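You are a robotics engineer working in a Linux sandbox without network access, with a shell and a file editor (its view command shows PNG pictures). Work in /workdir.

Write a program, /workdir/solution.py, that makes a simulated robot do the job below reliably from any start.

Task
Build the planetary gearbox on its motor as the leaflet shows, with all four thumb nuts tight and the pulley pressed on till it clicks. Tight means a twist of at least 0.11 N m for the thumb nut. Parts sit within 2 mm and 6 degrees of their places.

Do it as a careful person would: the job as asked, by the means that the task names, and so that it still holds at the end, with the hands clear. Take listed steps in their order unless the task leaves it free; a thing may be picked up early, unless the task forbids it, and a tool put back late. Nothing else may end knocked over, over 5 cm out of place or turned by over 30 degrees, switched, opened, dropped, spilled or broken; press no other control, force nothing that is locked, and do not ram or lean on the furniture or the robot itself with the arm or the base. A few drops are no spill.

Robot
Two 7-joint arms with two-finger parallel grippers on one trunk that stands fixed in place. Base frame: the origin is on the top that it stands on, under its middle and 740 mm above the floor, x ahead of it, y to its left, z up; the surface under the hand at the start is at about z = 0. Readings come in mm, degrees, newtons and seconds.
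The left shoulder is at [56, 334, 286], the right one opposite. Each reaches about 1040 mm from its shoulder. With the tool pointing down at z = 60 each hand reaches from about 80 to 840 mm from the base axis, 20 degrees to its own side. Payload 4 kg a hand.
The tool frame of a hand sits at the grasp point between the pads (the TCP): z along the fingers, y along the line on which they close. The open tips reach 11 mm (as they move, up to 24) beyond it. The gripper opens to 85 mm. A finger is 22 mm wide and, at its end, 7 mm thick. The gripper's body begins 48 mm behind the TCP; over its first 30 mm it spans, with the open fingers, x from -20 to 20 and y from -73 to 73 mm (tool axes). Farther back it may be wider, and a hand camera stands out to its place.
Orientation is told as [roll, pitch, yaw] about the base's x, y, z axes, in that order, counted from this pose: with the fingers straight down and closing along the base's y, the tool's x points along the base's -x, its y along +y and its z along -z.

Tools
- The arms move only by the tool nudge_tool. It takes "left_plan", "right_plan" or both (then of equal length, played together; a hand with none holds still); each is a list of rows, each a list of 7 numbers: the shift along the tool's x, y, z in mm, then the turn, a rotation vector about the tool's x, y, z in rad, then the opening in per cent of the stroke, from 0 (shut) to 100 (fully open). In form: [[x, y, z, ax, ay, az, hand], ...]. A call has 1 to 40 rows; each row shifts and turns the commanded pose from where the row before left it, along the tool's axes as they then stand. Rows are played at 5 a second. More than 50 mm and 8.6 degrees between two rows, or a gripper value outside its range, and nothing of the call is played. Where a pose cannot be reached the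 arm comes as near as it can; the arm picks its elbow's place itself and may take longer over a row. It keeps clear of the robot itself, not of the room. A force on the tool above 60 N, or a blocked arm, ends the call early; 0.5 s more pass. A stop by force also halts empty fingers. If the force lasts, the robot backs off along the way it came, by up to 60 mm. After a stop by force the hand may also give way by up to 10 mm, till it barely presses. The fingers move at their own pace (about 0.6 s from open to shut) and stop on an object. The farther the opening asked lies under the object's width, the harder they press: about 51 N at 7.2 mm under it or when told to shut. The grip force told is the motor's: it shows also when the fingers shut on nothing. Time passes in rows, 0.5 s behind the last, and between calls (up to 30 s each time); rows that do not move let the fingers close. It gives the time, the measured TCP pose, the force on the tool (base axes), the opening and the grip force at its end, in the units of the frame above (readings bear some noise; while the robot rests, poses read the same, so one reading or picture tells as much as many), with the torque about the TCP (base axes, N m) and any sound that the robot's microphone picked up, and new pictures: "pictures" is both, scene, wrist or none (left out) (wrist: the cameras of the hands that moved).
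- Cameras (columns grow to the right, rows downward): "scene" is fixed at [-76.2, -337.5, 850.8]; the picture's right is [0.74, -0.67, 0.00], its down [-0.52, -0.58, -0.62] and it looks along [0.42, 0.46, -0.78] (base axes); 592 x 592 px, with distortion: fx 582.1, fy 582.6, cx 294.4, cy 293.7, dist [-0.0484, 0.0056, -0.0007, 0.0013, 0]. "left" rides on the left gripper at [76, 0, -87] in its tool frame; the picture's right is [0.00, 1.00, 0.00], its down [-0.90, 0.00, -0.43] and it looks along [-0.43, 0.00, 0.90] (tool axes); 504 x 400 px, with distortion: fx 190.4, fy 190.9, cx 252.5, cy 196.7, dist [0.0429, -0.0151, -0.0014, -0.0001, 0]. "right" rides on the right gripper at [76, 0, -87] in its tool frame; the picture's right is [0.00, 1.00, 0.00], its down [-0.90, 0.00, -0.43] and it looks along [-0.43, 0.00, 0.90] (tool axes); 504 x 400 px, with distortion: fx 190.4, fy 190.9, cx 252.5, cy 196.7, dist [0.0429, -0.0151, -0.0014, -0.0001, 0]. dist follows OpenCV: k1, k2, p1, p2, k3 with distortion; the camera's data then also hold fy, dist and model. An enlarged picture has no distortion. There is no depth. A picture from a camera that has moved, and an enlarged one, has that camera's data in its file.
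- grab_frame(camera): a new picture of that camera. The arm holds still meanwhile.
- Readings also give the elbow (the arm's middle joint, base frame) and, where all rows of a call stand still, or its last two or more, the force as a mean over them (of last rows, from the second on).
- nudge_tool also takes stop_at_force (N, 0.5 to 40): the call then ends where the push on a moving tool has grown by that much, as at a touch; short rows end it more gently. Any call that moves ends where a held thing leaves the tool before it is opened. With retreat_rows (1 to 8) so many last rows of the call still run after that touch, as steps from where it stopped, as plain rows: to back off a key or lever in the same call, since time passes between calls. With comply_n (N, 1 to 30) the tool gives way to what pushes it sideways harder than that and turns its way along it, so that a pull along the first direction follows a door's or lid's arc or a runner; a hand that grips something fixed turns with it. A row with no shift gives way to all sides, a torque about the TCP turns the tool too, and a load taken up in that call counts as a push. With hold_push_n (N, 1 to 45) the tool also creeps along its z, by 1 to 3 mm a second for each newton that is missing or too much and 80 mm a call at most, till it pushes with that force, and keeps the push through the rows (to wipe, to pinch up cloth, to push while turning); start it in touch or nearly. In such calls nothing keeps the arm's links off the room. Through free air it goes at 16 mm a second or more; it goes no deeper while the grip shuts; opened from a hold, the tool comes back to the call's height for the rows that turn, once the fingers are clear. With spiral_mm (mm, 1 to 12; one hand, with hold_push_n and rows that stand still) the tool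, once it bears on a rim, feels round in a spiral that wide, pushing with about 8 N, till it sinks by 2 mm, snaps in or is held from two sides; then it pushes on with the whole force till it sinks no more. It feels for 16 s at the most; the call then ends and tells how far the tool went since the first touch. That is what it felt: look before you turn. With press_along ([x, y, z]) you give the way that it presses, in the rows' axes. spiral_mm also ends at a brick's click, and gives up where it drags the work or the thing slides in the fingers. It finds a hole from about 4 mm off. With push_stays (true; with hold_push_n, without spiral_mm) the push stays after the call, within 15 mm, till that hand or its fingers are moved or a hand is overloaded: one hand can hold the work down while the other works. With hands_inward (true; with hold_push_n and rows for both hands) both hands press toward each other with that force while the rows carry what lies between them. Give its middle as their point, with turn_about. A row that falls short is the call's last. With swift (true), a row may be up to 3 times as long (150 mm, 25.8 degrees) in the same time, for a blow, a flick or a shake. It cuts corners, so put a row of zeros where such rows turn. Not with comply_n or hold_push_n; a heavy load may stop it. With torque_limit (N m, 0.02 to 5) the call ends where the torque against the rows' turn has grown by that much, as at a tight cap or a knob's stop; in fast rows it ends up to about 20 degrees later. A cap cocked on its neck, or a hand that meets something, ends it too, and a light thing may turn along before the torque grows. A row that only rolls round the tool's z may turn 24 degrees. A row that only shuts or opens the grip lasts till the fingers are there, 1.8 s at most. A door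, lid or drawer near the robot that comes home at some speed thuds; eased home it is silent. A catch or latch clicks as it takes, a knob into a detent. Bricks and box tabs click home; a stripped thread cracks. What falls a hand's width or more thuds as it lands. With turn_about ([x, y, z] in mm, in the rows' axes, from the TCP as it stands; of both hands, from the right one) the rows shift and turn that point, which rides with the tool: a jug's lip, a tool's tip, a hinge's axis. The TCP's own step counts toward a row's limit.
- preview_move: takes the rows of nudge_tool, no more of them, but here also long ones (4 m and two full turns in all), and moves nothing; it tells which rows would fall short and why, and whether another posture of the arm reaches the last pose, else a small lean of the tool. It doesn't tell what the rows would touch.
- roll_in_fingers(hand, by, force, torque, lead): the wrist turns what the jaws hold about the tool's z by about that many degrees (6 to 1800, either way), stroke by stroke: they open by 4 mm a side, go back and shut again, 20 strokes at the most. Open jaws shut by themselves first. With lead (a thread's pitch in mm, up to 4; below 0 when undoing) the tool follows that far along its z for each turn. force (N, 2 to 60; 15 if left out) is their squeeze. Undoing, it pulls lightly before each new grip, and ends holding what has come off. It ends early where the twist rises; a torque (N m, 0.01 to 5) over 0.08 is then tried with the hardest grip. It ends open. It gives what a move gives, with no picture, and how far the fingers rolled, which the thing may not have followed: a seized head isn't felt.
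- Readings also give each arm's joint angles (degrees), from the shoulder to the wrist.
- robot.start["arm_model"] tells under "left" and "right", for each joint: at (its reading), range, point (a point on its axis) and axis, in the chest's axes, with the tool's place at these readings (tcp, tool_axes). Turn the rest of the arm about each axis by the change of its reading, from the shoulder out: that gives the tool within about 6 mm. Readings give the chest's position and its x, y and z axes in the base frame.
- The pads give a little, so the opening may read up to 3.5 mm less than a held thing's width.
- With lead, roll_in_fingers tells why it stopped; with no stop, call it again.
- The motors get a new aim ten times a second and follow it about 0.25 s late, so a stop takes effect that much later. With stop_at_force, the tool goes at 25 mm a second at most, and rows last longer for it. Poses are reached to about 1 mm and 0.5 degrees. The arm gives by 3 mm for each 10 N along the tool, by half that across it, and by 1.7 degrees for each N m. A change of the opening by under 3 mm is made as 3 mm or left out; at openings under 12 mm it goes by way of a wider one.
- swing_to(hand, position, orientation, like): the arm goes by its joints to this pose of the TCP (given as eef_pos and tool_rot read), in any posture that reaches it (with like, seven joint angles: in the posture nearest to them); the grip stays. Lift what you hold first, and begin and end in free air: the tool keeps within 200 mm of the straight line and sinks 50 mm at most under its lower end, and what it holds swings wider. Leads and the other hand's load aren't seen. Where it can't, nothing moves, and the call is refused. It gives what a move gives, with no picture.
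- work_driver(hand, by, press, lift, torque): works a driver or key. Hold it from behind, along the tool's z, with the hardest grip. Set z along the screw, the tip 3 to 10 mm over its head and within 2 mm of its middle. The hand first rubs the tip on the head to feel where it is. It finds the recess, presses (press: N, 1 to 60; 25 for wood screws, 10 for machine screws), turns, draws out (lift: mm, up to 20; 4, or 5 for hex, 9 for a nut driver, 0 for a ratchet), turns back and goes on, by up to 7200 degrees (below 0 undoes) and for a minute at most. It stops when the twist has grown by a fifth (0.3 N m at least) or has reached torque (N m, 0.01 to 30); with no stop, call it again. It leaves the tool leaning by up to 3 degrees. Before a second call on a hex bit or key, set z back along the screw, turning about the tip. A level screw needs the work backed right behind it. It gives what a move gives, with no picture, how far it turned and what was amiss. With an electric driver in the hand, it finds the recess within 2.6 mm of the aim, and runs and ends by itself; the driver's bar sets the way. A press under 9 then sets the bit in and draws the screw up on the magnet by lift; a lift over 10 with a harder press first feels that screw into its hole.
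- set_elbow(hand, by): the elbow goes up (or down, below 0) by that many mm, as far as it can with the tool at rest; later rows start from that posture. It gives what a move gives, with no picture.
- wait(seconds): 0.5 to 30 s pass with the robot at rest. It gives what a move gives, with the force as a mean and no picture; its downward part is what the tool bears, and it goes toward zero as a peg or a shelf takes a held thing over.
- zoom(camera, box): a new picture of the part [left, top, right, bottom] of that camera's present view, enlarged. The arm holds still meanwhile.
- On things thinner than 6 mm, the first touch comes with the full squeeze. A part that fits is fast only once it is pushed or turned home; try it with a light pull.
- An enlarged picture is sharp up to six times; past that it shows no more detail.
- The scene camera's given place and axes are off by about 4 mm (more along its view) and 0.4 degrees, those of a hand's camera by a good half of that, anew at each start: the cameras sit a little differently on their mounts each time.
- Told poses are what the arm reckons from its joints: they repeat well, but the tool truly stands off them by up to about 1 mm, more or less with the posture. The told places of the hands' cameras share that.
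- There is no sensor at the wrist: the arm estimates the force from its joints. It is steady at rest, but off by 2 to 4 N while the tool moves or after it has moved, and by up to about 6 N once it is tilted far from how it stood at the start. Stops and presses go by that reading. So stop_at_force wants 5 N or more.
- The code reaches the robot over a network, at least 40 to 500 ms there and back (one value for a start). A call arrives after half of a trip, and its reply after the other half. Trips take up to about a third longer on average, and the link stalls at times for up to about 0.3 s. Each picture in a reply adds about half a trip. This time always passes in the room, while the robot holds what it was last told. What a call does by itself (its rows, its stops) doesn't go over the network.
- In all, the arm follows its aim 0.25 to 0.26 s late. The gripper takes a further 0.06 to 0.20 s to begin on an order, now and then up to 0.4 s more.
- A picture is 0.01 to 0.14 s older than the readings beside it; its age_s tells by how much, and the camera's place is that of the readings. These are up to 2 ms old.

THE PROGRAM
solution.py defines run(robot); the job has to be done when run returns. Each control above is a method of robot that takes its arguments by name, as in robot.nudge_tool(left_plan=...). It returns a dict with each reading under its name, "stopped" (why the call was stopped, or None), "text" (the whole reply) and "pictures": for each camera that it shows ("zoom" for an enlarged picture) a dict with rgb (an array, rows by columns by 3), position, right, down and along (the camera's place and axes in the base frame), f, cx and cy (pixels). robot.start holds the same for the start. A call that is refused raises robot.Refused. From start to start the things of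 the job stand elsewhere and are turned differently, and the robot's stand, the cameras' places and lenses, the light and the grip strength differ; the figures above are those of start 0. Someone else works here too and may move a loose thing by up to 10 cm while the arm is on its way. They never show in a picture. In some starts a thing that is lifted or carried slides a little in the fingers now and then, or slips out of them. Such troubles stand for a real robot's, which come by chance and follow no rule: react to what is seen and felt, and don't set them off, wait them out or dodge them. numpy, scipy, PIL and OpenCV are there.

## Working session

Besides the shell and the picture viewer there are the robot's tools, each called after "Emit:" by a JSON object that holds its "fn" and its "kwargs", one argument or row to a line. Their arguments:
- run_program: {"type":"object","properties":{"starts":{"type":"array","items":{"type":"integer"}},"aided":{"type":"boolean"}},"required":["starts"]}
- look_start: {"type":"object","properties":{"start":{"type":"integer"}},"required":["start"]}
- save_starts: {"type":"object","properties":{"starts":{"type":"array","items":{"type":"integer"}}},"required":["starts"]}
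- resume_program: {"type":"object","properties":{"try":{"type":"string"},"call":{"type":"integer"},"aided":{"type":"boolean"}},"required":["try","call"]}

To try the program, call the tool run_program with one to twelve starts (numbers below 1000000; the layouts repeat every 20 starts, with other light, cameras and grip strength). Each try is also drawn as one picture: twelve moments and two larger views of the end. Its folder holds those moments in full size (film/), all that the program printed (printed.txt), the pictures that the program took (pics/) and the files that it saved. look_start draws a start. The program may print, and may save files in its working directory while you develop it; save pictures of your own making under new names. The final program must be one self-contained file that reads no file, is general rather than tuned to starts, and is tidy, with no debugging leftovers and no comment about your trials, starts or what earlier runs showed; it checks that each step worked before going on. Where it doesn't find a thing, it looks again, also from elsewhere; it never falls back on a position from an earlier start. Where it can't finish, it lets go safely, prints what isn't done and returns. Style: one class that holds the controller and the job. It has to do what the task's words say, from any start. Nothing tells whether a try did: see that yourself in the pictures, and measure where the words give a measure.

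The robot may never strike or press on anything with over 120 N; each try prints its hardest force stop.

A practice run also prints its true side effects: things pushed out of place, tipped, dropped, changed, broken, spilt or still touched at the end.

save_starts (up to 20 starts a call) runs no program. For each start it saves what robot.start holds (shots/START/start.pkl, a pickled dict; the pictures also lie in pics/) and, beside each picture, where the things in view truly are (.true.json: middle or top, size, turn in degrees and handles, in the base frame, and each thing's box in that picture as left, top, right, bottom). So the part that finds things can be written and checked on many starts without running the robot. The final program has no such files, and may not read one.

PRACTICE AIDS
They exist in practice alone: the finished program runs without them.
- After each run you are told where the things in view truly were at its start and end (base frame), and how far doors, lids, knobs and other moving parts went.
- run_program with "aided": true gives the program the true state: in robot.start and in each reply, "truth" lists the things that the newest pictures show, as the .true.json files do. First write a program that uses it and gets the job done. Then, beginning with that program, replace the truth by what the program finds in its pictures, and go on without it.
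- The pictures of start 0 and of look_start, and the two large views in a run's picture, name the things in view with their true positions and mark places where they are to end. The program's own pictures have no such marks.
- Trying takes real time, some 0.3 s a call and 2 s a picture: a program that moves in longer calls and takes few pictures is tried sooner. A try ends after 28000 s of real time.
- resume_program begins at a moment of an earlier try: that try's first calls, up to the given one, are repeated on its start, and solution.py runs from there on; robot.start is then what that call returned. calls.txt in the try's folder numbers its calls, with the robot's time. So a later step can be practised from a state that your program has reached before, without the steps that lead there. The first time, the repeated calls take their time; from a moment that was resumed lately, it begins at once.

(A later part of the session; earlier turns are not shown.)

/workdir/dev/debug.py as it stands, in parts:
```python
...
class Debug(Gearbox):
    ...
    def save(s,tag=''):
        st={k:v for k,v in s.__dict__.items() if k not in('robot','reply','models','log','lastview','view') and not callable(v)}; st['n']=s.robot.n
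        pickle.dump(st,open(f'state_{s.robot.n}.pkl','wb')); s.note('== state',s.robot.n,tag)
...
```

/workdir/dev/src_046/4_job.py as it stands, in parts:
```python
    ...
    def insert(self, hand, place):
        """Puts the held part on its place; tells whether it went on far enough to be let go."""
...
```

Emit:
{"fn": "run_program", "kwargs": {
  "starts": [61,62,63,64,65,66,67,68,69,70,71,76]
}}

```text
start 61: the program ran to its end; ended at 1641 s after 539 calls; force stops 0; side effects: none; picture: runs/046_start61/film.png
truly, at the start (base frame, mm): sun gear middle [447.0, 148.0, 9.0], turned -102.0 degrees; planet carrier middle [207.0, -130.0, 14.0], turned -170.0 degrees; ring gear middle [154.0, -16.0, 9.0], turned -40.0 degrees; planet gear middle [376.0, 209.0, 9.0], turned 125.0 degrees; planet gear middle [416.0, 15.0, 9.0], turned -21.0 degrees; planet gear middle [317.0, 272.0, 9.0], turned -164.0 degrees; output plate middle [346.0, 105.0, 17.0], turned -82.0 degrees; gearbox cover middle [323.0, -326.0, 12.0], turned 126.0 degrees; output bearing middle [310.0, -115.0, 15.0], turned -90.0 degrees; thumb nut middle [438.0, -194.0, 7.0], turned 96.0 degrees; thumb nut middle [433.0, -118.0, 7.0], turned 144.0 degrees; thumb nut middle [379.0, -51.0, 7.0], turned -158.0 degrees; thumb nut middle [257.0, -62.0, 7.0], turned -29.0 degrees; belt pulley middle [316.0, 182.0, 9.0], turned 118.0 degrees; leaflet middle [587.0, -19.0, 133.0], turned -89.0 degrees
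truly, at the end (base frame, mm): sun gear middle [320.0, 10.0, 65.0], turned -41.0 degrees; planet carrier middle [320.0, 10.0, 64.0], turned 150.0 degrees; ring gear middle [320.0, 10.0, 59.0], turned -90.0 degrees; planet gear middle [312.0, 24.0, 65.0], turned 106.0 degrees; planet gear middle [336.0, 10.0, 65.0], turned -14.0 degrees; planet gear middle [312.0, -4.0, 65.0], turned 74.0 degrees; output plate middle [320.0, 10.0, 90.0], turned -90.0 degrees; gearbox cover middle [320.0, 10.0, 78.0], turned 90.0 degrees; output bearing middle [320.0, 10.0, 87.0], turned -77.0 degrees; thumb nut middle [344.0, 34.0, 96.0], turned 81.0 degrees; thumb nut middle [296.0, -14.0, 96.0], turned 129.0 degrees; thumb nut middle [296.0, 34.0, 96.0], turned -57.0 degrees; thumb nut middle [344.0, -14.0, 96.0], turned -49.0 degrees; belt pulley middle [320.0, 10.0, 100.0], turned 53.0 degrees
The gearbox is built: the nuts are tight and the pulley has clicked home.

start 62: the program ran to its end; ended at 1773 s after 604 calls; force stops 0; side effects: none; picture: runs/046_start62/film.png
truly, at the start (base frame, mm): sun gear middle [477.0, 157.0, 9.0], turned 46.0 degrees; planet carrier middle [429.0, -82.0, 14.0], turned 65.0 degrees; ring gear middle [373.0, 372.0, 9.0], turned -32.0 degrees; planet gear middle [368.0, 147.0, 9.0], turned -64.0 degrees; planet gear middle [178.0, 309.0, 9.0], turned -101.0 degrees; planet gear middle [447.0, 16.0, 9.0], turned -29.0 degrees; output plate middle [477.0, 265.0, 17.0], turned 159.0 degrees; gearbox cover middle [216.0, 28.0, 12.0], turned -1.0 degrees; output bearing middle [310.0, -115.0, 15.0], turned -90.0 degrees; thumb nut middle [287.0, -259.0, 7.0], turned 123.0 degrees; thumb nut middle [357.0,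 -247.0, 7.0], turned -92.0 degrees; thumb nut middle [455.0, 95.0, 7.0], turned 6.0 degrees; thumb nut middle [270.0, -174.0, 7.0], turned 61.0 degrees; belt pulley middle [401.0, 67.0, 9.0], turned 119.0 degrees; leaflet middle [608.0, -19.0, 133.0], turned -92.0 degrees
truly, at the end (base frame, mm): sun gear middle [320.0, 10.0, 65.0], turned 49.0 degrees; planet carrier middle [320.0, 10.0, 64.0], turned 31.0 degrees; ring gear middle [320.0, 10.0, 59.0], turned -90.0 degrees; planet gear middle [312.0, 24.0, 65.0], turned -79.0 degrees; planet gear middle [312.0, -4.0, 65.0], turned 162.0 degrees; planet gear middle [336.0, 11.0, 65.0], turned 43.0 degrees; output plate middle [320.0, 10.0, 90.0], turned 151.0 degrees; gearbox cover middle [320.0, 10.0, 78.0], turned 180.0 degrees; output bearing middle [320.0, 10.0, 87.0], turned -70.0 degrees; thumb nut middle [296.0, 34.0, 96.0], turned -50.0 degrees; thumb nut middle [296.0, -14.0, 96.0], turned -58.0 degrees; thumb nut middle [344.0, 34.0, 96.0], turned -64.0 degrees; thumb nut middle [344.0, -14.0, 96.0], turned 62.0 degrees; belt pulley middle [320.0, 10.0, 100.0], turned 35.0 degrees
The gearbox is built: the nuts are tight and the pulley has clicked home.

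start 63: the program ran to its end; ended at 1827 s after 564 calls; force stops 0; side effects: none; picture: runs/046_start63/film.png
truly, at the start (base frame, mm): sun gear middle [219.0, -224.0, 9.0], turned 57.0 degrees; planet carrier middle [191.0, -110.0, 14.0], turned -165.0 degrees; ring gear middle [276.0, 285.0, 9.0], turned 110.0 degrees; planet gear middle [396.0, 146.0, 9.0], turned -135.0 degrees; planet gear middle [321.0, 13.0, 9.0], turned 74.0 degrees; planet gear middle [408.0, -52.0, 9.0], turned -50.0 degrees; output plate middle [100.0, 137.0, 17.0], turned 68.0 degrees; gearbox cover middle [369.0, -291.0, 12.0], turned -51.0 degrees; output bearing middle [310.0, -215.0, 15.0], turned -90.0 degrees; thumb nut middle [387.0, -155.0, 7.0], turned 41.0 degrees; thumb nut middle [243.0, -413.0, 7.0], turned 25.0 degrees; thumb nut middle [318.0, -402.0, 7.0], turned 93.0 degrees; thumb nut middle [452.0, -81.0, 7.0], turned 16.0 degrees; belt pulley middle [448.0, -248.0, 9.0], turned -84.0 degrees; leaflet middle [608.0, -136.0, 133.0], turned -89.0 degrees
truly, at the end (base frame, mm): ring gear middle [320.0, -90.0, 59.0], turned 0.0 degrees; planet gear middle [312.0, -104.0, 65.0], turned 116.0 degrees; planet gear middle [336.0, -90.0, 65.0], turned 142.0 degrees; planet gear middle [312.0, -76.0, 65.0], turned -96.0 degrees; gearbox cover middle [320.0, -90.0, 78.0], turned -90.0 degrees; output bearing middle [320.0, -90.0, 87.0], turned -75.0 degrees; thumb nut middle [344.0, -66.0, 96.0], turned 43.0 degrees; thumb nut middle [344.0, -114.0, 96.0], turned 28.0 degrees; thumb nut middle [296.0, -66.0, 96.0], turned 172.0 degrees; thumb nut middle [296.0, -114.0, 96.0], turned -8.0 degrees; belt pulley middle [320.0, -90.0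, 100.0], turned -124.0 degrees
The gearbox is built: the nuts are tight and the pulley has clicked home.

start 64: the program ran to its end; ended at 2123 s after 730 calls; force stops 0; side effects: none; picture: runs/046_start64/film.png
truly, at the start (base frame, mm): sun gear middle [144.0, 290.0, 9.0], turned 142.0 degrees; planet carrier middle [126.0, 154.0, 14.0], turned -12.0 degrees; ring gear middle [309.0, 252.0, 9.0], turned 97.0 degrees; planet gear middle [233.0, 298.0, 9.0], turned 166.0 degrees; planet gear middle [394.0, 34.0, 9.0], turned 81.0 degrees; planet gear middle [143.0, 80.0, 9.0], turned -89.0 degrees; output plate middle [394.0, 215.0, 17.0], turned 31.0 degrees; gearbox cover middle [342.0, -62.0, 12.0], turned -11.0 degrees; output bearing middle [260.0, -65.0, 15.0], turned -90.0 degrees; thumb nut middle [145.0, -34.0, 7.0], turned -12.0 degrees; thumb nut middle [290.0, -141.0, 7.0], turned 67.0 degrees; thumb nut middle [410.0, 150.0, 7.0], turned 15.0 degrees; thumb nut middle [256.0, -191.0, 7.0], turned -134.0 degrees; belt pulley middle [172.0, 36.0, 9.0], turned 125.0 degrees; leaflet middle [559.0, 60.0, 133.0], turned -90.0 degrees
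truly, at the end (base frame, mm): sun gear middle [270.0, 60.0, 65.0], turned -81.0 degrees; planet carrier middle [270.0, 60.0, 64.0], turned 150.0 degrees; ring gear middle [270.0, 60.0, 59.0], turned 0.0 degrees; planet gear middle [262.0, 74.0, 65.0], turned 139.0 degrees; planet gear middle [285.0, 61.0, 65.0], turned 139.0 degrees; planet gear middle [262.0, 47.0, 65.0], turned -102.0 degrees; output plate middle [270.0, 60.0, 90.0], turned 30.0 degrees; gearbox cover middle [270.0, 60.0, 78.0], turned -90.0 degrees; output bearing middle [270.0, 60.0, 87.0], turned -78.0 degrees; thumb nut middle [246.0, 84.0, 96.0], turned -59.0 degrees; thumb nut middle [294.0, 84.0, 96.0], turned 28.0 degrees; thumb nut middle [246.0, 36.0, 96.0], turned -49.0 degrees; thumb nut middle [294.0, 36.0, 96.0], turned -34.0 degrees; belt pulley middle [270.0, 60.0, 100.0], turned 55.0 degrees
The gearbox is built: the nuts are tight and the pulley has clicked home.

start 65: the program ran to its end; ended at 1650 s after 539 calls; force stops 0; side effects: none; picture: runs/046_start65/film.png
truly, at the start (base frame, mm): sun gear middle [323.0, 203.0, 9.0], turned -74.0 degrees; planet carrier middle [405.0, 187.0, 14.0], turned 77.0 degrees; ring gear middle [222.0, 228.0, 9.0], turned -105.0 degrees; planet gear middle [318.0, 111.0, 9.0], turned 151.0 degrees; planet gear middle [94.0, 90.0, 9.0], turned 42.0 degrees; planet gear middle [318.0, 324.0, 9.0], turned 123.0 degrees; output plate middle [403.0, -47.0, 17.0], turned -90.0 degrees; gearbox cover middle [334.0, -198.0, 12.0], turned -61.0 degrees; output bearing middle [310.0, -115.0, 15.0], turned -90.0 degrees; thumb nut middle [262.0, 16.0, 7.0], turned 16.0 degrees; thumb nut middle [273.0, -62.0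, 7.0], turned 65.0 degrees; thumb nut middle [74.0, -194.0, 7.0], turned 92.0 degrees; thumb nut middle [420.0, 100.0, 7.0], turned -17.0 degrees; belt pulley middle [172.0, -85.0, 9.0], turned 7.0 degrees; leaflet middle [561.0, -33.0, 133.0], turned -93.0 degrees
truly, at the end (base frame, mm): sun gear middle [320.0, 10.0, 65.0], turned -68.0 degrees; planet carrier middle [320.0, 10.0, 64.0], turned 150.0 degrees; ring gear middle [320.0, 10.0, 59.0], turned -180.0 degrees; planet gear middle [336.0, 10.0, 65.0], turned -142.0 degrees; planet gear middle [312.0, -4.0, 65.0], turned -21.0 degrees; output plate middle [320.0, 10.0, 90.0], turned -90.0 degrees; gearbox cover middle [320.0, 10.0, 78.0], turned 0.0 degrees; output bearing middle [320.0, 10.0, 87.0], turned -80.0 degrees; thumb nut middle [344.0, -14.0, 96.0], turned 45.0 degrees; thumb nut middle [344.0, 34.0, 96.0], turned 42.0 degrees; thumb nut middle [296.0, 34.0, 96.0], turned -124.0 degrees; thumb nut middle [296.0, -14.0, 96.0], turned -90.0 degrees; belt pulley middle [320.0, 10.0, 100.0], turned -8.0 degrees
The gearbox is built: the nuts are tight and the pulley has clicked home.

start 66: the program ran to its end; ended at 2185 s after 769 calls; force stops 0; side effects: none; picture: runs/046_start66/film.png
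truly, at the start (base frame, mm): sun gear middle [360.0, -275.0, 9.0], turned -85.0 degrees; planet carrier middle [187.0, 44.0, 14.0], turned -100.0 degrees; ring gear middle [261.0, -108.0, 9.0], turned 91.0 degrees; planet gear middle [320.0, -61.0, 9.0], turned 80.0 degrees; planet gear middle [240.0, -205.0, 9.0], turned 152.0 degrees; planet gear middle [397.0, 108.0, 9.0], turned 41.0 degrees; output plate middle [209.0, 168.0, 17.0], turned -98.0 degrees; gearbox cover middle [238.0, -402.0, 12.0], turned -40.0 degrees; output bearing middle [310.0, -315.0, 15.0], turned -90.0 degrees; thumb nut middle [432.0, -255.0, 7.0], turned -140.0 degrees; thumb nut middle [373.0, -441.0, 7.0], turned -123.0 degrees; thumb nut middle [314.0, 0.0, 7.0], turned -171.0 degrees; thumb nut middle [159.0, -269.0, 7.0], turned 102.0 degrees; leaflet middle [610.0, -136.0, 133.0], turned -88.0 degrees; spacer middle [430.0, -760.0, 9.0], turned -90.0 degrees
truly, at the end (base frame, mm): sun gear middle [320.0, -190.0, 65.0], turned -30.0 degrees; planet carrier middle [320.0, -190.0, 64.0], turned 149.0 degrees; ring gear middle [320.0, -190.0, 59.0], turned 90.0 degrees; planet gear middle [312.0, -176.0, 65.0], turned 155.0 degrees; planet gear middle [312.0, -204.0, 65.0], turned 64.0 degrees; planet gear middle [336.0, -191.0, 65.0], turned 1.0 degrees; output plate middle [320.0, -190.0, 90.0], turned 29.0 degrees; gearbox cover middle [320.0, -190.0, 78.0], turned 0.0 degrees; output bearing middle [320.0, -190.0, 87.0], turned -63.0 degrees; thumb nut middle [344.0, -166.0, 96.0], turned -151.0 degrees; thumb nut middle [296.0, -214.0, 96.0], turned -23.0 degrees; thumb nut middle [344.0, -214.0, 96.0], turned 20.0 degrees; thumb nut middle [296.0, -166.0, 96.0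], turned 18.0 degrees; belt pulley middle [320.0, -190.0, 100.0], turned -175.0 degrees
The gearbox is built: the nuts are tight and the pulley has clicked home.

start 67: the program ran to its end; ended at 1539 s after 514 calls; force stops 0; side effects: none; picture: runs/046_start67/film.png
truly, at the start (base frame, mm): sun gear middle [483.0, -19.0, 9.0], turned 169.0 degrees; planet carrier middle [409.0, 47.0, 14.0], turned 142.0 degrees; ring gear middle [231.0, 168.0, 9.0], turned -101.0 degrees; planet gear middle [187.0, -149.0, 9.0], turned -61.0 degrees; planet gear middle [296.0, 40.0, 9.0], turned 66.0 degrees; planet gear middle [476.0, 161.0, 9.0], turned -4.0 degrees; output plate middle [215.0, 28.0, 17.0], turned 145.0 degrees; gearbox cover middle [160.0, -274.0, 12.0], turned 116.0 degrees; output bearing middle [310.0, -165.0, 15.0], turned -90.0 degrees; thumb nut middle [245.0, -146.0, 7.0], turned -101.0 degrees; thumb nut middle [245.0, -63.0, 7.0], turned 134.0 degrees; thumb nut middle [356.0, -218.0, 7.0], turned -3.0 degrees; thumb nut middle [455.0, -111.0, 7.0], turned 142.0 degrees; belt pulley middle [369.0, -346.0, 9.0], turned -119.0 degrees; leaflet middle [616.0, -1.0, 133.0], turned -90.0 degrees
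truly, at the end (base frame, mm): sun gear middle [320.0, -40.0, 65.0], turned 150.0 degrees; planet carrier middle [320.0, -40.0, 64.0], turned 150.0 degrees; ring gear middle [320.0, -40.0, 59.0], turned 0.0 degrees; planet gear middle [312.0, -26.0, 65.0], turned -65.0 degrees; planet gear middle [336.0, -40.0, 65.0], turned -7.0 degrees; planet gear middle [312.0, -54.0, 65.0], turned -69.0 degrees; output plate middle [320.0, -40.0, 90.0], turned 150.0 degrees; gearbox cover middle [320.0, -40.0, 78.0], turned 0.0 degrees; output bearing middle [320.0, -40.0, 87.0], turned -77.0 degrees; thumb nut middle [296.0, -64.0, 96.0], turned -157.0 degrees; thumb nut middle [296.0, -16.0, 96.0], turned -155.0 degrees; thumb nut middle [344.0, -16.0, 96.0], turned 5.0 degrees; thumb nut middle [344.0, -64.0, 96.0], turned 125.0 degrees; belt pulley middle [320.0, -40.0, 100.0], turned -24.0 degrees
The gearbox is built: the nuts are tight and the pulley has clicked home.

start 68: the program ran to its end; ended at 1638 s after 596 calls; force stops 0; side effects: none; picture: runs/046_start68/film.png
truly, at the start (base frame, mm): sun gear middle [158.0, 228.0, 9.0], turned -53.0 degrees; planet carrier middle [452.0, 235.0, 14.0], turned -156.0 degrees; ring gear middle [204.0, 346.0, 9.0], turned -16.0 degrees; planet gear middle [442.0, 86.0, 9.0], turned 125.0 degrees; planet gear middle [461.0, 148.0, 9.0], turned 74.0 degrees; planet gear middle [438.0, 360.0, 9.0], turned -164.0 degrees; output plate middle [263.0, 215.0, 17.0], turned 152.0 degrees; gearbox cover middle [283.0, -257.0, 12.0], turned 66.0 degrees; output bearing middle [310.0, -15.0, 15.0], turned -90.0 degrees; thumb nut middle [317.0, 308.0, 7.0], turned 126.0 degrees; thumb nut middle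 [152.0, 82.0, 7.0], turned 17.0 degrees; thumb nut middle [401.0, 20.0, 7.0], turned -136.0 degrees; thumb nut middle [313.0, -75.0, 7.0], turned 171.0 degrees; belt pulley middle [133.0, -143.0, 9.0], turned -19.0 degrees; leaflet middle [609.0, 68.0, 133.0], turned -91.0 degrees
truly, at the end (base frame, mm): planet carrier middle [320.0, 110.0, 64.0], turned -89.0 degrees; ring gear middle [320.0, 110.0, 59.0], turned 0.0 degrees; planet gear middle [336.0, 110.0, 65.0], turned 169.0 degrees; planet gear middle [312.0, 123.0, 65.0], turned 82.0 degrees; planet gear middle [312.0, 96.0, 65.0], turned 51.0 degrees; output plate middle [320.0, 109.0, 90.0], turned 151.0 degrees; gearbox cover middle [320.0, 110.0, 78.0], turned 180.0 degrees; output bearing middle [320.0, 109.0, 87.0], turned -80.0 degrees; thumb nut middle [344.0, 86.0, 96.0], turned 66.0 degrees; thumb nut middle [296.0, 134.0, 96.0], turned -10.0 degrees; thumb nut middle [296.0, 86.0, 96.0], turned -158.0 degrees; thumb nut middle [344.0, 134.0, 96.0], turned 142.0 degrees; belt pulley middle [320.0, 109.0, 100.0], turned 21.0 degrees
The gearbox is built: the nuts are tight and the pulley has clicked home.

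start 69: the program ran to its end; ended at 1727 s after 603 calls; force stops 0; side effects: none; picture: runs/046_start69/film.png
truly, at the start (base frame, mm): sun gear middle [372.0, 324.0, 9.0], turned 37.0 degrees; planet carrier middle [318.0, 463.0, 14.0], turned 53.0 degrees; ring gear middle [279.0, 286.0, 9.0], turned 17.0 degrees; planet gear middle [333.0, 373.0, 9.0], turned -164.0 degrees; planet gear middle [354.0, 223.0, 9.0], turned 112.0 degrees; planet gear middle [397.0, 202.0, 9.0], turned -62.0 degrees; output plate middle [389.0, 2.0, 17.0], turned -76.0 degrees; gearbox cover middle [374.0, -147.0, 12.0], turned -94.0 degrees; output bearing middle [260.0, -15.0, 15.0], turned -90.0 degrees; thumb nut middle [360.0, 78.0, 7.0], turned 126.0 degrees; thumb nut middle [205.0, 102.0, 7.0], turned -91.0 degrees; thumb nut middle [362.0, -63.0, 7.0], turned 179.0 degrees; thumb nut middle [109.0, 143.0, 7.0], turned 13.0 degrees; belt pulley middle [200.0, 38.0, 9.0], turned -87.0 degrees; leaflet middle [561.0, 114.0, 133.0], turned -90.0 degrees
truly, at the end (base frame, mm): sun gear middle [270.0, 110.0, 65.0], turned 14.0 degrees; planet carrier middle [270.0, 110.0, 64.0], turned -89.0 degrees; ring gear middle [270.0, 110.0, 59.0], turned -90.0 degrees; planet gear middle [262.0, 124.0, 65.0], turned 160.0 degrees; planet gear middle [262.0, 96.0, 65.0], turned 39.0 degrees; planet gear middle [286.0, 111.0, 65.0], turned -19.0 degrees; output plate middle [270.0, 111.0, 90.0], turned -89.0 degrees; gearbox cover middle [270.0, 110.0, 78.0], turned 0.0 degrees; output bearing middle [270.0, 110.0, 87.0], turned -78.0 degrees; thumb nut middle [246.0, 86.0, 96.0], turned 79.0 degrees; thumb nut middle [246.0, 134.0, 96.0], turned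 154.0 degrees; thumb nut middle [294.0, 134.0, 96.0], turned -135.0 degrees; thumb nut middle [294.0, 86.0, 96.0], turned -41.0 degrees; belt pulley middle [270.0, 111.0, 100.0], turned -176.0 degrees
The gearbox is built: the nuts are tight and the pulley has clicked home.

start 70: the program ran to its end; ended at 1711 s after 562 calls; force stops 0; side effects: none; picture: runs/046_start70/film.png
truly, at the start (base frame, mm): sun gear middle [268.0, -65.0, 9.0], turned 71.0 degrees; planet carrier middle [168.0, 205.0, 14.0], turned 54.0 degrees; ring gear middle [326.0, 293.0, 9.0], turned 167.0 degrees; planet gear middle [421.0, 245.0, 9.0], turned -4.0 degrees; planet gear middle [430.0, 47.0, 9.0], turned -121.0 degrees; planet gear middle [326.0, 128.0, 9.0], turned -169.0 degrees; output plate middle [406.0, 117.0, 17.0], turned -95.0 degrees; gearbox cover middle [433.0, -46.0, 12.0], turned 102.0 degrees; output bearing middle [310.0, -115.0, 15.0], turned -90.0 degrees; thumb nut middle [279.0, -283.0, 7.0], turned 149.0 degrees; thumb nut middle [202.0, -287.0, 7.0], turned -29.0 degrees; thumb nut middle [369.0, -158.0, 7.0], turned -141.0 degrees; thumb nut middle [243.0, -25.0, 7.0], turned 137.0 degrees; belt pulley middle [206.0, 94.0, 9.0], turned 162.0 degrees; leaflet middle [609.0, 10.0, 133.0], turned -90.0 degrees
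truly, at the end (base frame, mm): sun gear middle [320.0, 10.0, 65.0], turned 38.0 degrees; planet carrier middle [320.0, 10.0, 64.0], turned 28.0 degrees; ring gear middle [320.0, 10.0, 59.0], turned -90.0 degrees; planet gear middle [312.0, -3.0, 65.0], turned -105.0 degrees; planet gear middle [336.0, 10.0, 65.0], turned 167.0 degrees; planet gear middle [312.0, 24.0, 65.0], turned -104.0 degrees; output plate middle [320.0, 10.0, 90.0], turned -92.0 degrees; gearbox cover middle [320.0, 10.0, 78.0], turned 90.0 degrees; output bearing middle [320.0, 10.0, 87.0], turned -80.0 degrees; thumb nut middle [296.0, -14.0, 96.0], turned 175.0 degrees; thumb nut middle [344.0, -14.0, 96.0], turned 36.0 degrees; thumb nut middle [344.0, 34.0, 96.0], turned 165.0 degrees; thumb nut middle [296.0, 34.0, 96.0], turned 153.0 degrees; belt pulley middle [320.0, 10.0, 100.0], turned 78.0 degrees
The gearbox is built: the nuts are tight and the pulley has clicked home.

start 71: the program ran to its end; ended at 1992 s after 679 calls; force stops 0; side effects: none; picture: runs/046_start71/film.png
truly, at the start (base frame, mm): sun gear middle [221.0, 146.0, 9.0], turned -36.0 degrees; planet carrier middle [181.0, 24.0, 14.0], turned -106.0 degrees; ring gear middle [337.0, 290.0, 9.0], turned -98.0 degrees; planet gear middle [161.0, 353.0, 9.0], turned -17.0 degrees; planet gear middle [109.0, 216.0, 9.0], turned 19.0 degrees; planet gear middle [299.0, 363.0, 9.0], turned -89.0 degrees; output plate middle [304.0, 169.0, 17.0], turned 135.0 degrees; gearbox cover middle [338.0, -62.0, 12.0], turned -32.0 degrees; output bearing middle [260.0, -65.0, 15.0], turned -90.0 degrees; thumb nut middle [140.0, 109.0, 7.0], turned -136.0 degrees; thumb nut middle [394.0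, -203.0, 7.0], turned -31.0 degrees; thumb nut middle [398.0, 59.0, 7.0], turned -53.0 degrees; thumb nut middle [378.0, 13.0, 7.0], turned -5.0 degrees; belt pulley middle [249.0, 294.0, 9.0], turned -110.0 degrees; leaflet middle [543.0, 87.0, 133.0], turned -87.0 degrees
truly, at the end (base frame, mm): sun gear middle [270.0, 60.0, 65.0], turned -29.0 degrees; ring gear middle [270.0, 60.0, 59.0], turned -180.0 degrees; planet gear middle [262.0, 46.0, 65.0], turned 128.0 degrees; output plate middle [270.0, 60.0, 90.0], turned 151.0 degrees; gearbox cover middle [270.0, 60.0, 78.0], turned 0.0 degrees; output bearing middle [270.0, 60.0, 87.0], turned -79.0 degrees; thumb nut middle [294.0, 36.0, 96.0], turned -129.0 degrees; thumb nut middle [294.0, 84.0, 96.0], turned 98.0 degrees; thumb nut middle [246.0, 84.0, 96.0], turned -37.0 degrees; thumb nut middle [246.0, 36.0, 96.0], turned 14.0 degrees; belt pulley middle [270.0, 60.0, 100.0], turned -126.0 degrees
The gearbox is built: the nuts are tight and the pulley has clicked home.

start 76: the program ran to its end; ended at 1574 s after 561 calls; force stops 0; side effects: none; picture: runs/046_start76/film.png
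truly, at the start (base frame, mm): sun gear middle [123.0, -132.0, 9.0], turned 74.0 degrees; planet carrier middle [407.0, 286.0, 14.0], turned 171.0 degrees; ring gear middle [221.0, 409.0, 9.0], turned 52.0 degrees; planet gear middle [209.0, -25.0, 9.0], turned 111.0 degrees; planet gear middle [108.0, 179.0, 9.0], turned -156.0 degrees; planet gear middle [432.0, 102.0, 9.0], turned 29.0 degrees; output plate middle [301.0, 227.0, 17.0], turned 137.0 degrees; gearbox cover middle [348.0, 16.0, 12.0], turned 77.0 degrees; output bearing middle [138.0, -18.0, 15.0], turned -135.0 degrees; thumb nut middle [288.0, -87.0, 7.0], turned 36.0 degrees; thumb nut middle [86.0, -198.0, 7.0], turned 68.0 degrees; thumb nut middle [195.0, 281.0, 7.0], turned -16.0 degrees; thumb nut middle [226.0, -144.0, 7.0], turned -74.0 degrees; belt pulley middle [15.0, -169.0, 9.0], turned 77.0 degrees; leaflet middle [437.0, -141.0, 133.0], turned -135.0 degrees
truly, at the end (base frame, mm): planet carrier middle [233.0, 63.0, 64.0], turned 106.0 degrees; ring gear middle [233.0, 63.0, 59.0], turned 45.0 degrees; planet gear middle [245.0, 52.0, 65.0], turned 162.0 degrees; planet gear middle [237.0, 79.0, 65.0], turned -17.0 degrees; output plate middle [233.0, 63.0, 90.0], turned -134.0 degrees; gearbox cover middle [233.0, 63.0, 78.0], turned 45.0 degrees; output bearing middle [233.0, 63.0, 87.0], turned -54.0 degrees; thumb nut middle [199.0, 64.0, 96.0], turned 82.0 degrees; thumb nut middle [233.0, 98.0, 96.0], turned -110.0 degrees; thumb nut middle [233.0, 30.0, 96.0], turned -76.0 degrees; thumb nut middle [267.0, 64.0, 96.0], turned -122.0 degrees; belt pulley middle [233.0, 63.0, 100.0], turned 157.0 degrees
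The gearbox is built: the nuts are tight and the pulley has clicked home.
```

View /workdir/runs/046_start71/film.png

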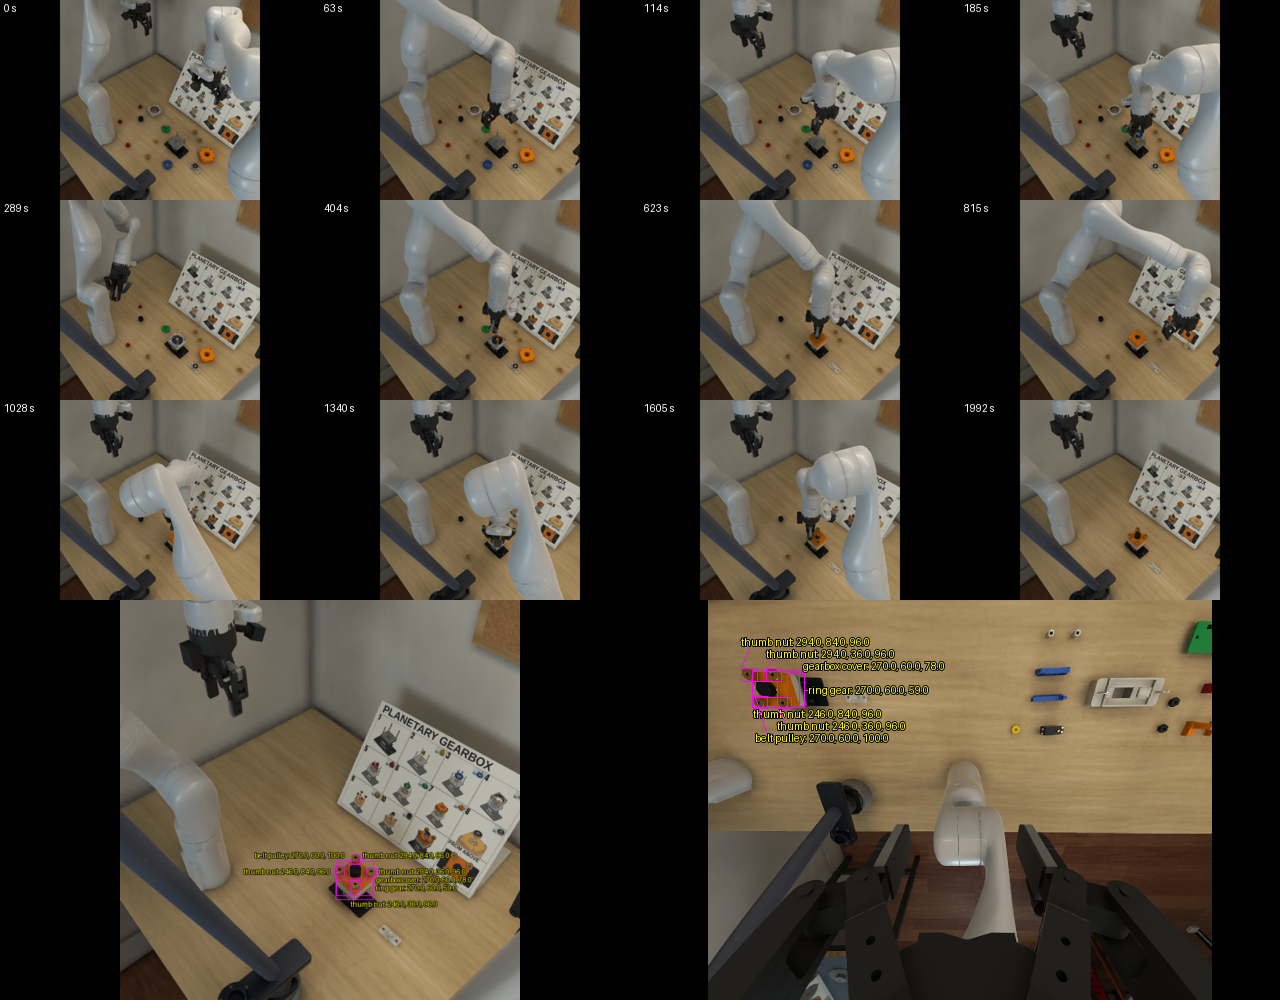

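View /workdir/runs/046_start63/film.png

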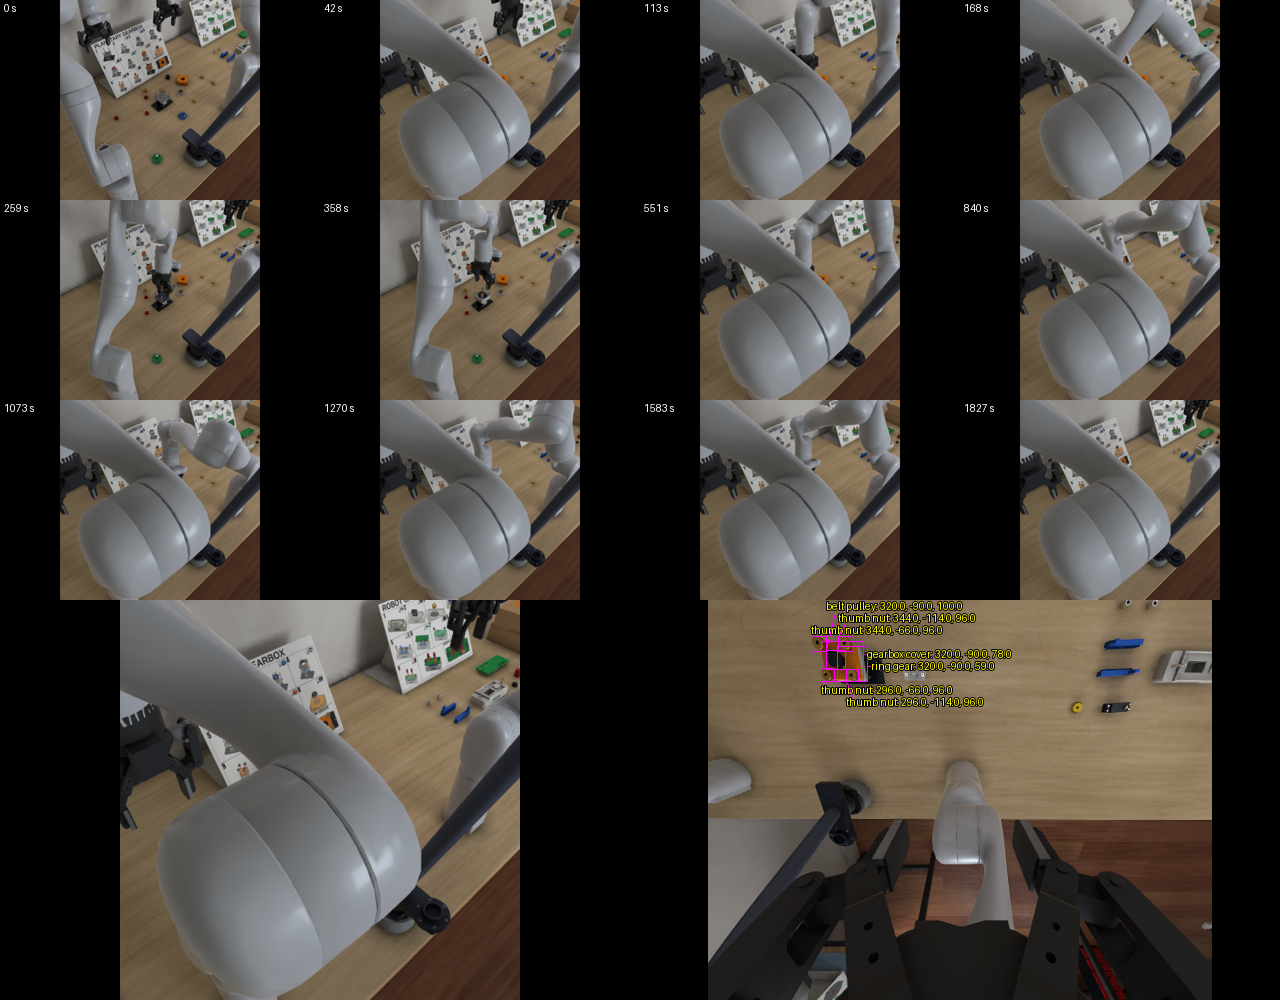

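```bash
cd /workdir/runs; ls 046_start64 046_start64/film; head -5 046_start64/calls.txt | cut -c1-260; for d in 046_start*; do echo "$d: $(cut -c1-400 $d/calls.txt | grep -o -i 'left the tool\|thud\|snap\|twist\|crack\|leaves\|slipp[a-z]*' | sort | uniq -c | tr '\n' ' ')"; done
```

```text
046_start64:
calls.txt
film
film.png
pics
printed.txt
solution.py

046_start64/film:
00_0s.png
01_46s.png
02_113s.png
03_165s.png
04_257s.png
05_442s.png
06_609s.png
07_928s.png
08_1139s.png
09_1369s.png
10_1799s.png
11_2123s.png
1 1.4 s nudge_tool
2 2.7 s nudge_tool
3 10.4 s swing_to
4 12.2 s swing_to
5 21.2 s swing_to
046_start61: 
046_start62: 
046_start63: 
046_start64: 
046_start65: 
046_start66: 
046_start67: 
046_start68: 
046_start69: 
046_start70: 
046_start71: 
046_start76: 
```

```bash
cd /workdir/runs; python - <<'EOF'
import glob,re,json,os
import numpy as np
for d in sorted(glob.glob('046_start*')):
    calls=[l.split() for l in open(d+'/calls.txt')]
    s=''.join({'zoom':'z','nudge_tool':'n','swing_to':'s','roll_in_fingers':'r'}.get(c[3],'?') for c in calls)
    surveys=[(m.start()+1,int(float(calls[m.start()][1]))) for m in re.finditer('zzzz+',s)]
    exams=[(m.start()+1,int(float(calls[m.start()][1]))) for m in re.finditer('(?:s+nzn?){2,}',s)]
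    print(d[4:],len(s),'zooms',s.count('z'),'rolls',s.count('r'),'surveys',surveys[2:],'circles',exams)
EOF
ls 046_start64/pics | head -5; ls 046_start64/pics | wc -l
```

```text
start61 539 zooms 110 rolls 21 surveys [(22, 42), (30, 51)] circles [(57, 125)]
start62 604 zooms 129 rolls 19 surveys [(22, 42), (30, 52)] circles [(57, 125), (96, 188), (336, 552), (349, 597)]
start63 564 zooms 108 rolls 19 surveys [] circles [(48, 128)]
start64 730 zooms 173 rolls 16 surveys [(72, 165), (80, 175), (145, 392), (153, 403), (158, 408), (166, 422), (624, 1763), (632, 1773)] circles [(47, 119), (84, 180), (179, 448), (209, 531), (636, 1780)]
start65 539 zooms 102 rolls 18 surveys [] circles [(47, 112)]
start66 768 zooms 162 rolls 17 surveys [(22, 44), (30, 56)] circles [(57, 134), (294, 538), (473, 1022), (506, 1107), (579, 1434), (592, 1488), (624, 1561)]
start67 514 zooms 103 rolls 18 surveys [] circles [(47, 106), (273, 416)]
start68 596 zooms 117 rolls 19 surveys [] circles [(47, 107), (499, 1299)]
start69 603 zooms 123 rolls 18 surveys [] circles [(47, 108), (152, 259), (184, 358), (344, 591)]
start70 562 zooms 110 rolls 18 surveys [] circles [(47, 117)]
start71 679 zooms 135 rolls 18 surveys [] circles [(47, 120), (395, 687), (408, 740), (439, 807), (462, 866)]
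start76 561 zooms 114 rolls 16 surveys [] circles [(47, 106), (145, 243)]
000_left.json
000_left.png
000_right.json
000_right.png
000_scene.json
352
```

```bash
cd /workdir/runs; ls 046_start64/pics | sed -n 7,14p; python - <<'EOF'
import glob,re,json,os
import numpy as np
from PIL import Image, ImageDraw
ev={'62':[336,349],'64':[84,179,209,636],'66':[294,473,506,579,592,624],'67':[273],'68':[499],'69':[152,184,344],'71':[395,408,439,462],'76':[145]}
ev['62'].insert(0,96)
tiles=[]
for st,cs in ev.items():
    d='046_start'+st
    calls=[l.split() for l in open(d+'/calls.txt')]
    zs=[i+1 for i,c in enumerate(calls) if c[3]=='zoom']
    pics=sorted(glob.glob(d+'/pics/*zoom*.png'))
    for c in cs:
        k=next(i for i,z in enumerate(zs) if z>=c)
        im=Image.open(pics[k]).convert('RGB').resize((252,200)); ImageDraw.Draw(im).text((4,4),f'{st} call {c}',fill=(255,255,0)); tiles.append(im)
W=6; H=(len(tiles)+W-1)//W
m=Image.new('RGB',(252*W,200*H))
for i,t in enumerate(tiles): m.paste(t,(252*(i%W),200*(i//W)))
m.save('/workdir/dev/m046_events.png')
EOF
```

```text
012_zoom.json
012_zoom.png
013_zoom.json
013_zoom.png
014_zoom.json
014_zoom.png
015_zoom.json
015_zoom.png
```

View /workdir/dev/m046_events.png

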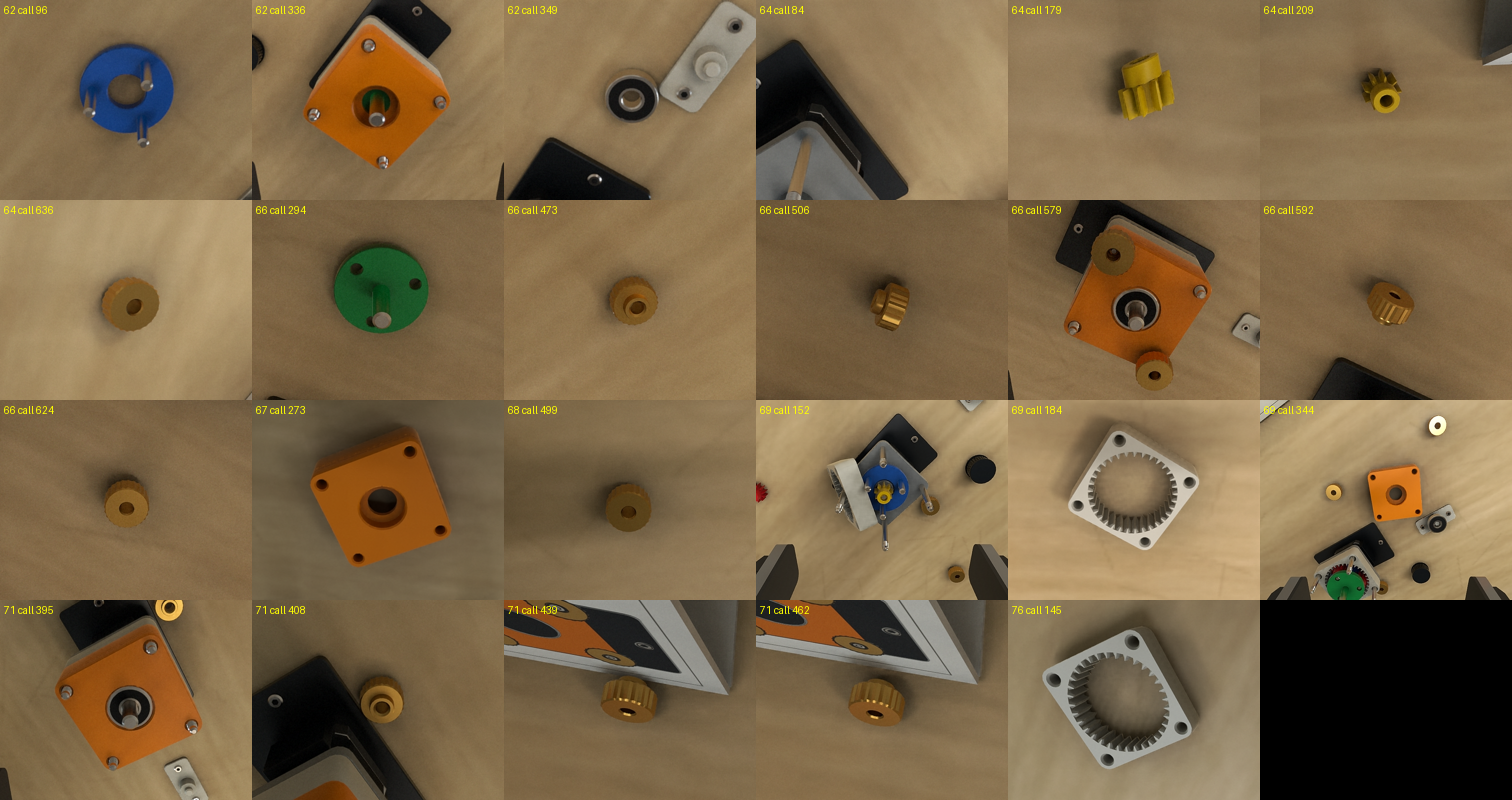

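```bash
cd /workdir/runs; python - <<'EOF'
import glob, cv2
import numpy as np
from PIL import Image, ImageDraw
tiles=[]
for d in sorted(glob.glob('046_start*')):
    best=None
    for p in sorted(glob.glob(d+'/pics/*zoom*.png')):
        im=np.array(Image.open(p).convert('RGB')); h,s,v=cv2.cvtColor(im,cv2.COLOR_RGB2HSV).transpose(2,0,1).astype(int)
        red=(((h<5)|(h>172))&(s>150)&(v>50)).mean(); blue=((abs(h-110)<12)&(s>120)).mean(); green=((abs(h-68)<15)&(s>120)).mean()
        if blue>.001 and green<.005 and (best is None or red>best[0]): best=red,p
    im=Image.open(best[1]).convert('RGB').resize((378,300)); ImageDraw.Draw(im).text((4,4),d[4:],fill=(255,255,0)); tiles.append(im)
m=Image.new('RGB',(378*4,900))
for i,t in enumerate(tiles): m.paste(t,(378*(i%4),300*(i//4)))
m.save('/workdir/dev/m046_gears.png')
EOF
cmp /workdir/solution.py /workdir/runs/046_start61/solution.py && echo same; grep -n -i "trial\b\|start [0-9]\|debug\|truth\|print(" /workdir/solution.py | cut -c1-150
```

```text
same
614:        """Trial poses, each shifted within reach and by one of the lifts to suit the pictures; the best first.
624:        for trial in trials:
627:                points, pixels, n = self.edges(view, trial, others)
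639:            found.append(Record(kind=trial.kind, R=trial.R, t=trial.t + shift, votes=votes.max()))
1095:        fits = [self.refine([view], trial, others, shift=.7, rise=.05, spin=4) for trial in trials]
1395:            trial = Record(R=turn("z", spin * fit.play) @ place.R, t=place.t + axes @ [x * outward, y, 0])
1396:            self.line_up(hand, trial, height)
1607:            print(f"Stopped, as {trouble}. Not built in:", ", ".join(name for name, _ in STEPS[len(self.built):]))
1609:            print("The gearbox is built: the nuts are tight and the pulley has clicked home.")
```

View /workdir/dev/m046_gears.png

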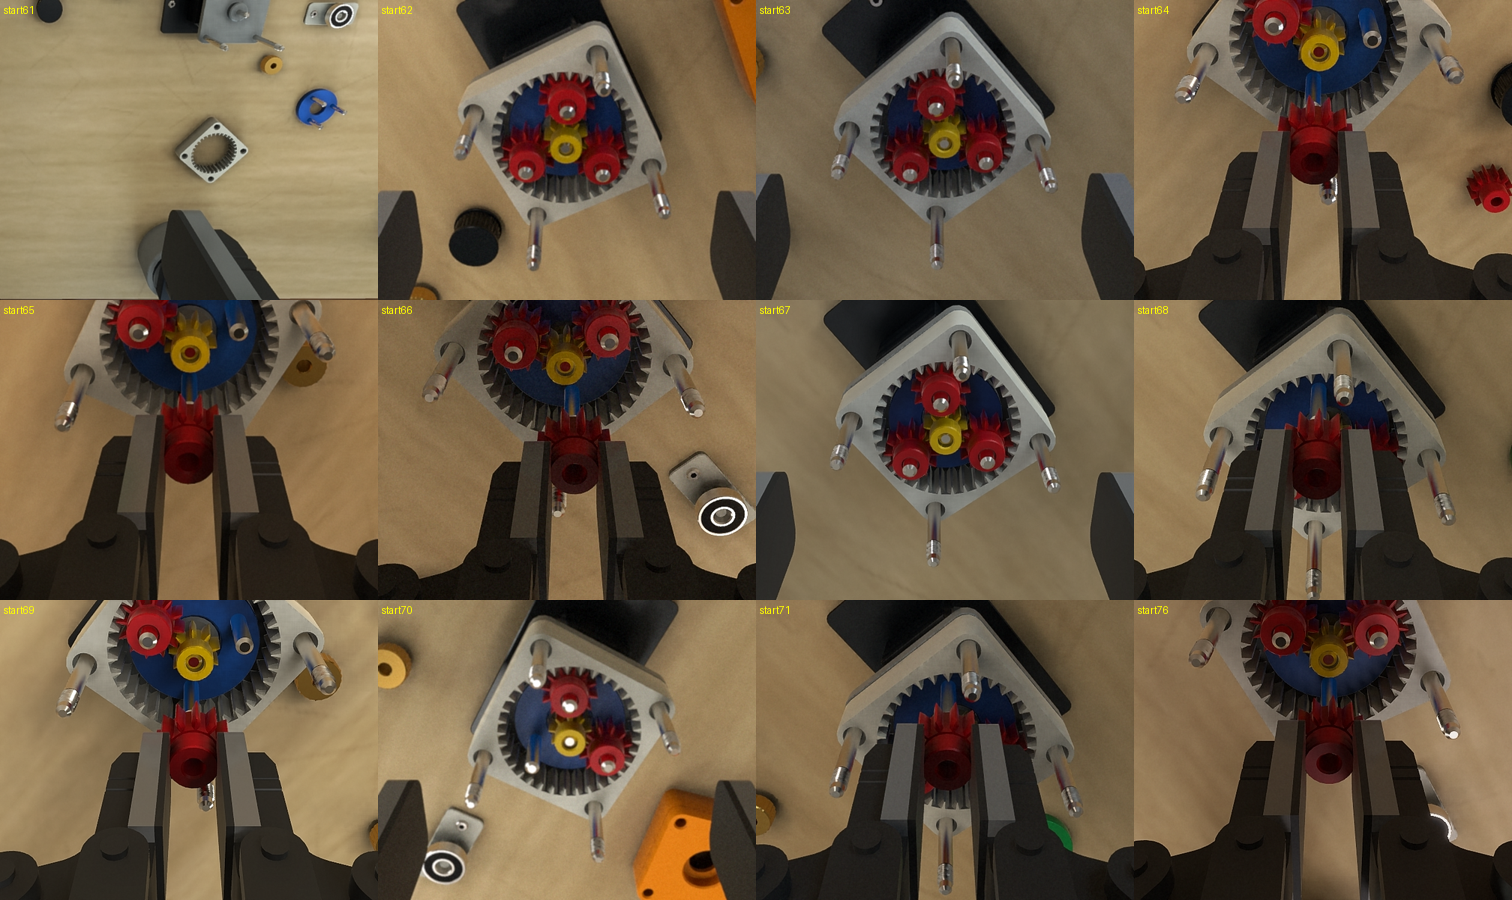

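```bash
cd /workdir/runs; python - <<'EOF'
import glob, cv2
import numpy as np
from PIL import Image, ImageDraw
tiles=[]
for st in (65,68,71,76):
    d=f'046_start{st}'; best=None
    for p in sorted(glob.glob(d+'/pics/*zoom*.png')):
        im=np.array(Image.open(p).convert('RGB')); h,s,v=cv2.cvtColor(im,cv2.COLOR_RGB2HSV).transpose(2,0,1).astype(int)
        red=(((h<5)|(h>172))&(s>150)&(v>50)).mean(); blue=((abs(h-110)<12)&(s>100)).mean(); green=((abs(h-68)<15)&(s>120)).mean()
        if blue>.002 and red>.02 and green<.02: best=p
    im=Image.open(best).convert('RGB').resize((378,300)); ImageDraw.Draw(im).text((4,4),d[4:]+' '+best[-12:],fill=(255,255,0)); tiles.append(im)
m=Image.new('RGB',(378*4,300))
for i,t in enumerate(tiles): m.paste(t,(378*i,0))
m.save('/workdir/dev/m046_gears2.png')
EOF
```

```text
Traceback (most recent call last):
AttributeError: 'NoneType' object has no attribute 'seek'

During handling of the above exception, another exception occurred:

Traceback (most recent call last):
  File "<stdin>", line 11, in <module>
AttributeError: 'NoneType' object has no attribute 'read'
```

View /workdir/dev/m046_gears2.png

```text
The path /workdir/dev/m046_gears2.png does not exist. Please provide a valid path.
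```

```bash
cd /workdir/runs; python - <<'EOF'
import glob, cv2
import numpy as np
from PIL import Image, ImageDraw
tiles=[]
for st in (65,68,71,76):
    d=f'046_start{st}'; best=[]
    for p in sorted(glob.glob(d+'/pics/*zoom*.png')):
        im=np.array(Image.open(p).convert('RGB')); h,s,v=cv2.cvtColor(im,cv2.COLOR_RGB2HSV).transpose(2,0,1).astype(int)
        red=(((h<6)|(h>168))&(s>130)&(v>40)).mean()
        if red>.025: best.append(p)
    im=Image.open(best[-1]).convert('RGB').resize((378,300)); ImageDraw.Draw(im).text((4,4),d[4:]+' '+best[-1][-12:],fill=(255,255,0)); tiles.append(im)
m=Image.new('RGB',(378*4,300))
for i,t in enumerate(tiles): m.paste(t,(378*i,0))
m.save('/workdir/dev/m046_gears2.png')
EOF
```

```text
(no output)
```

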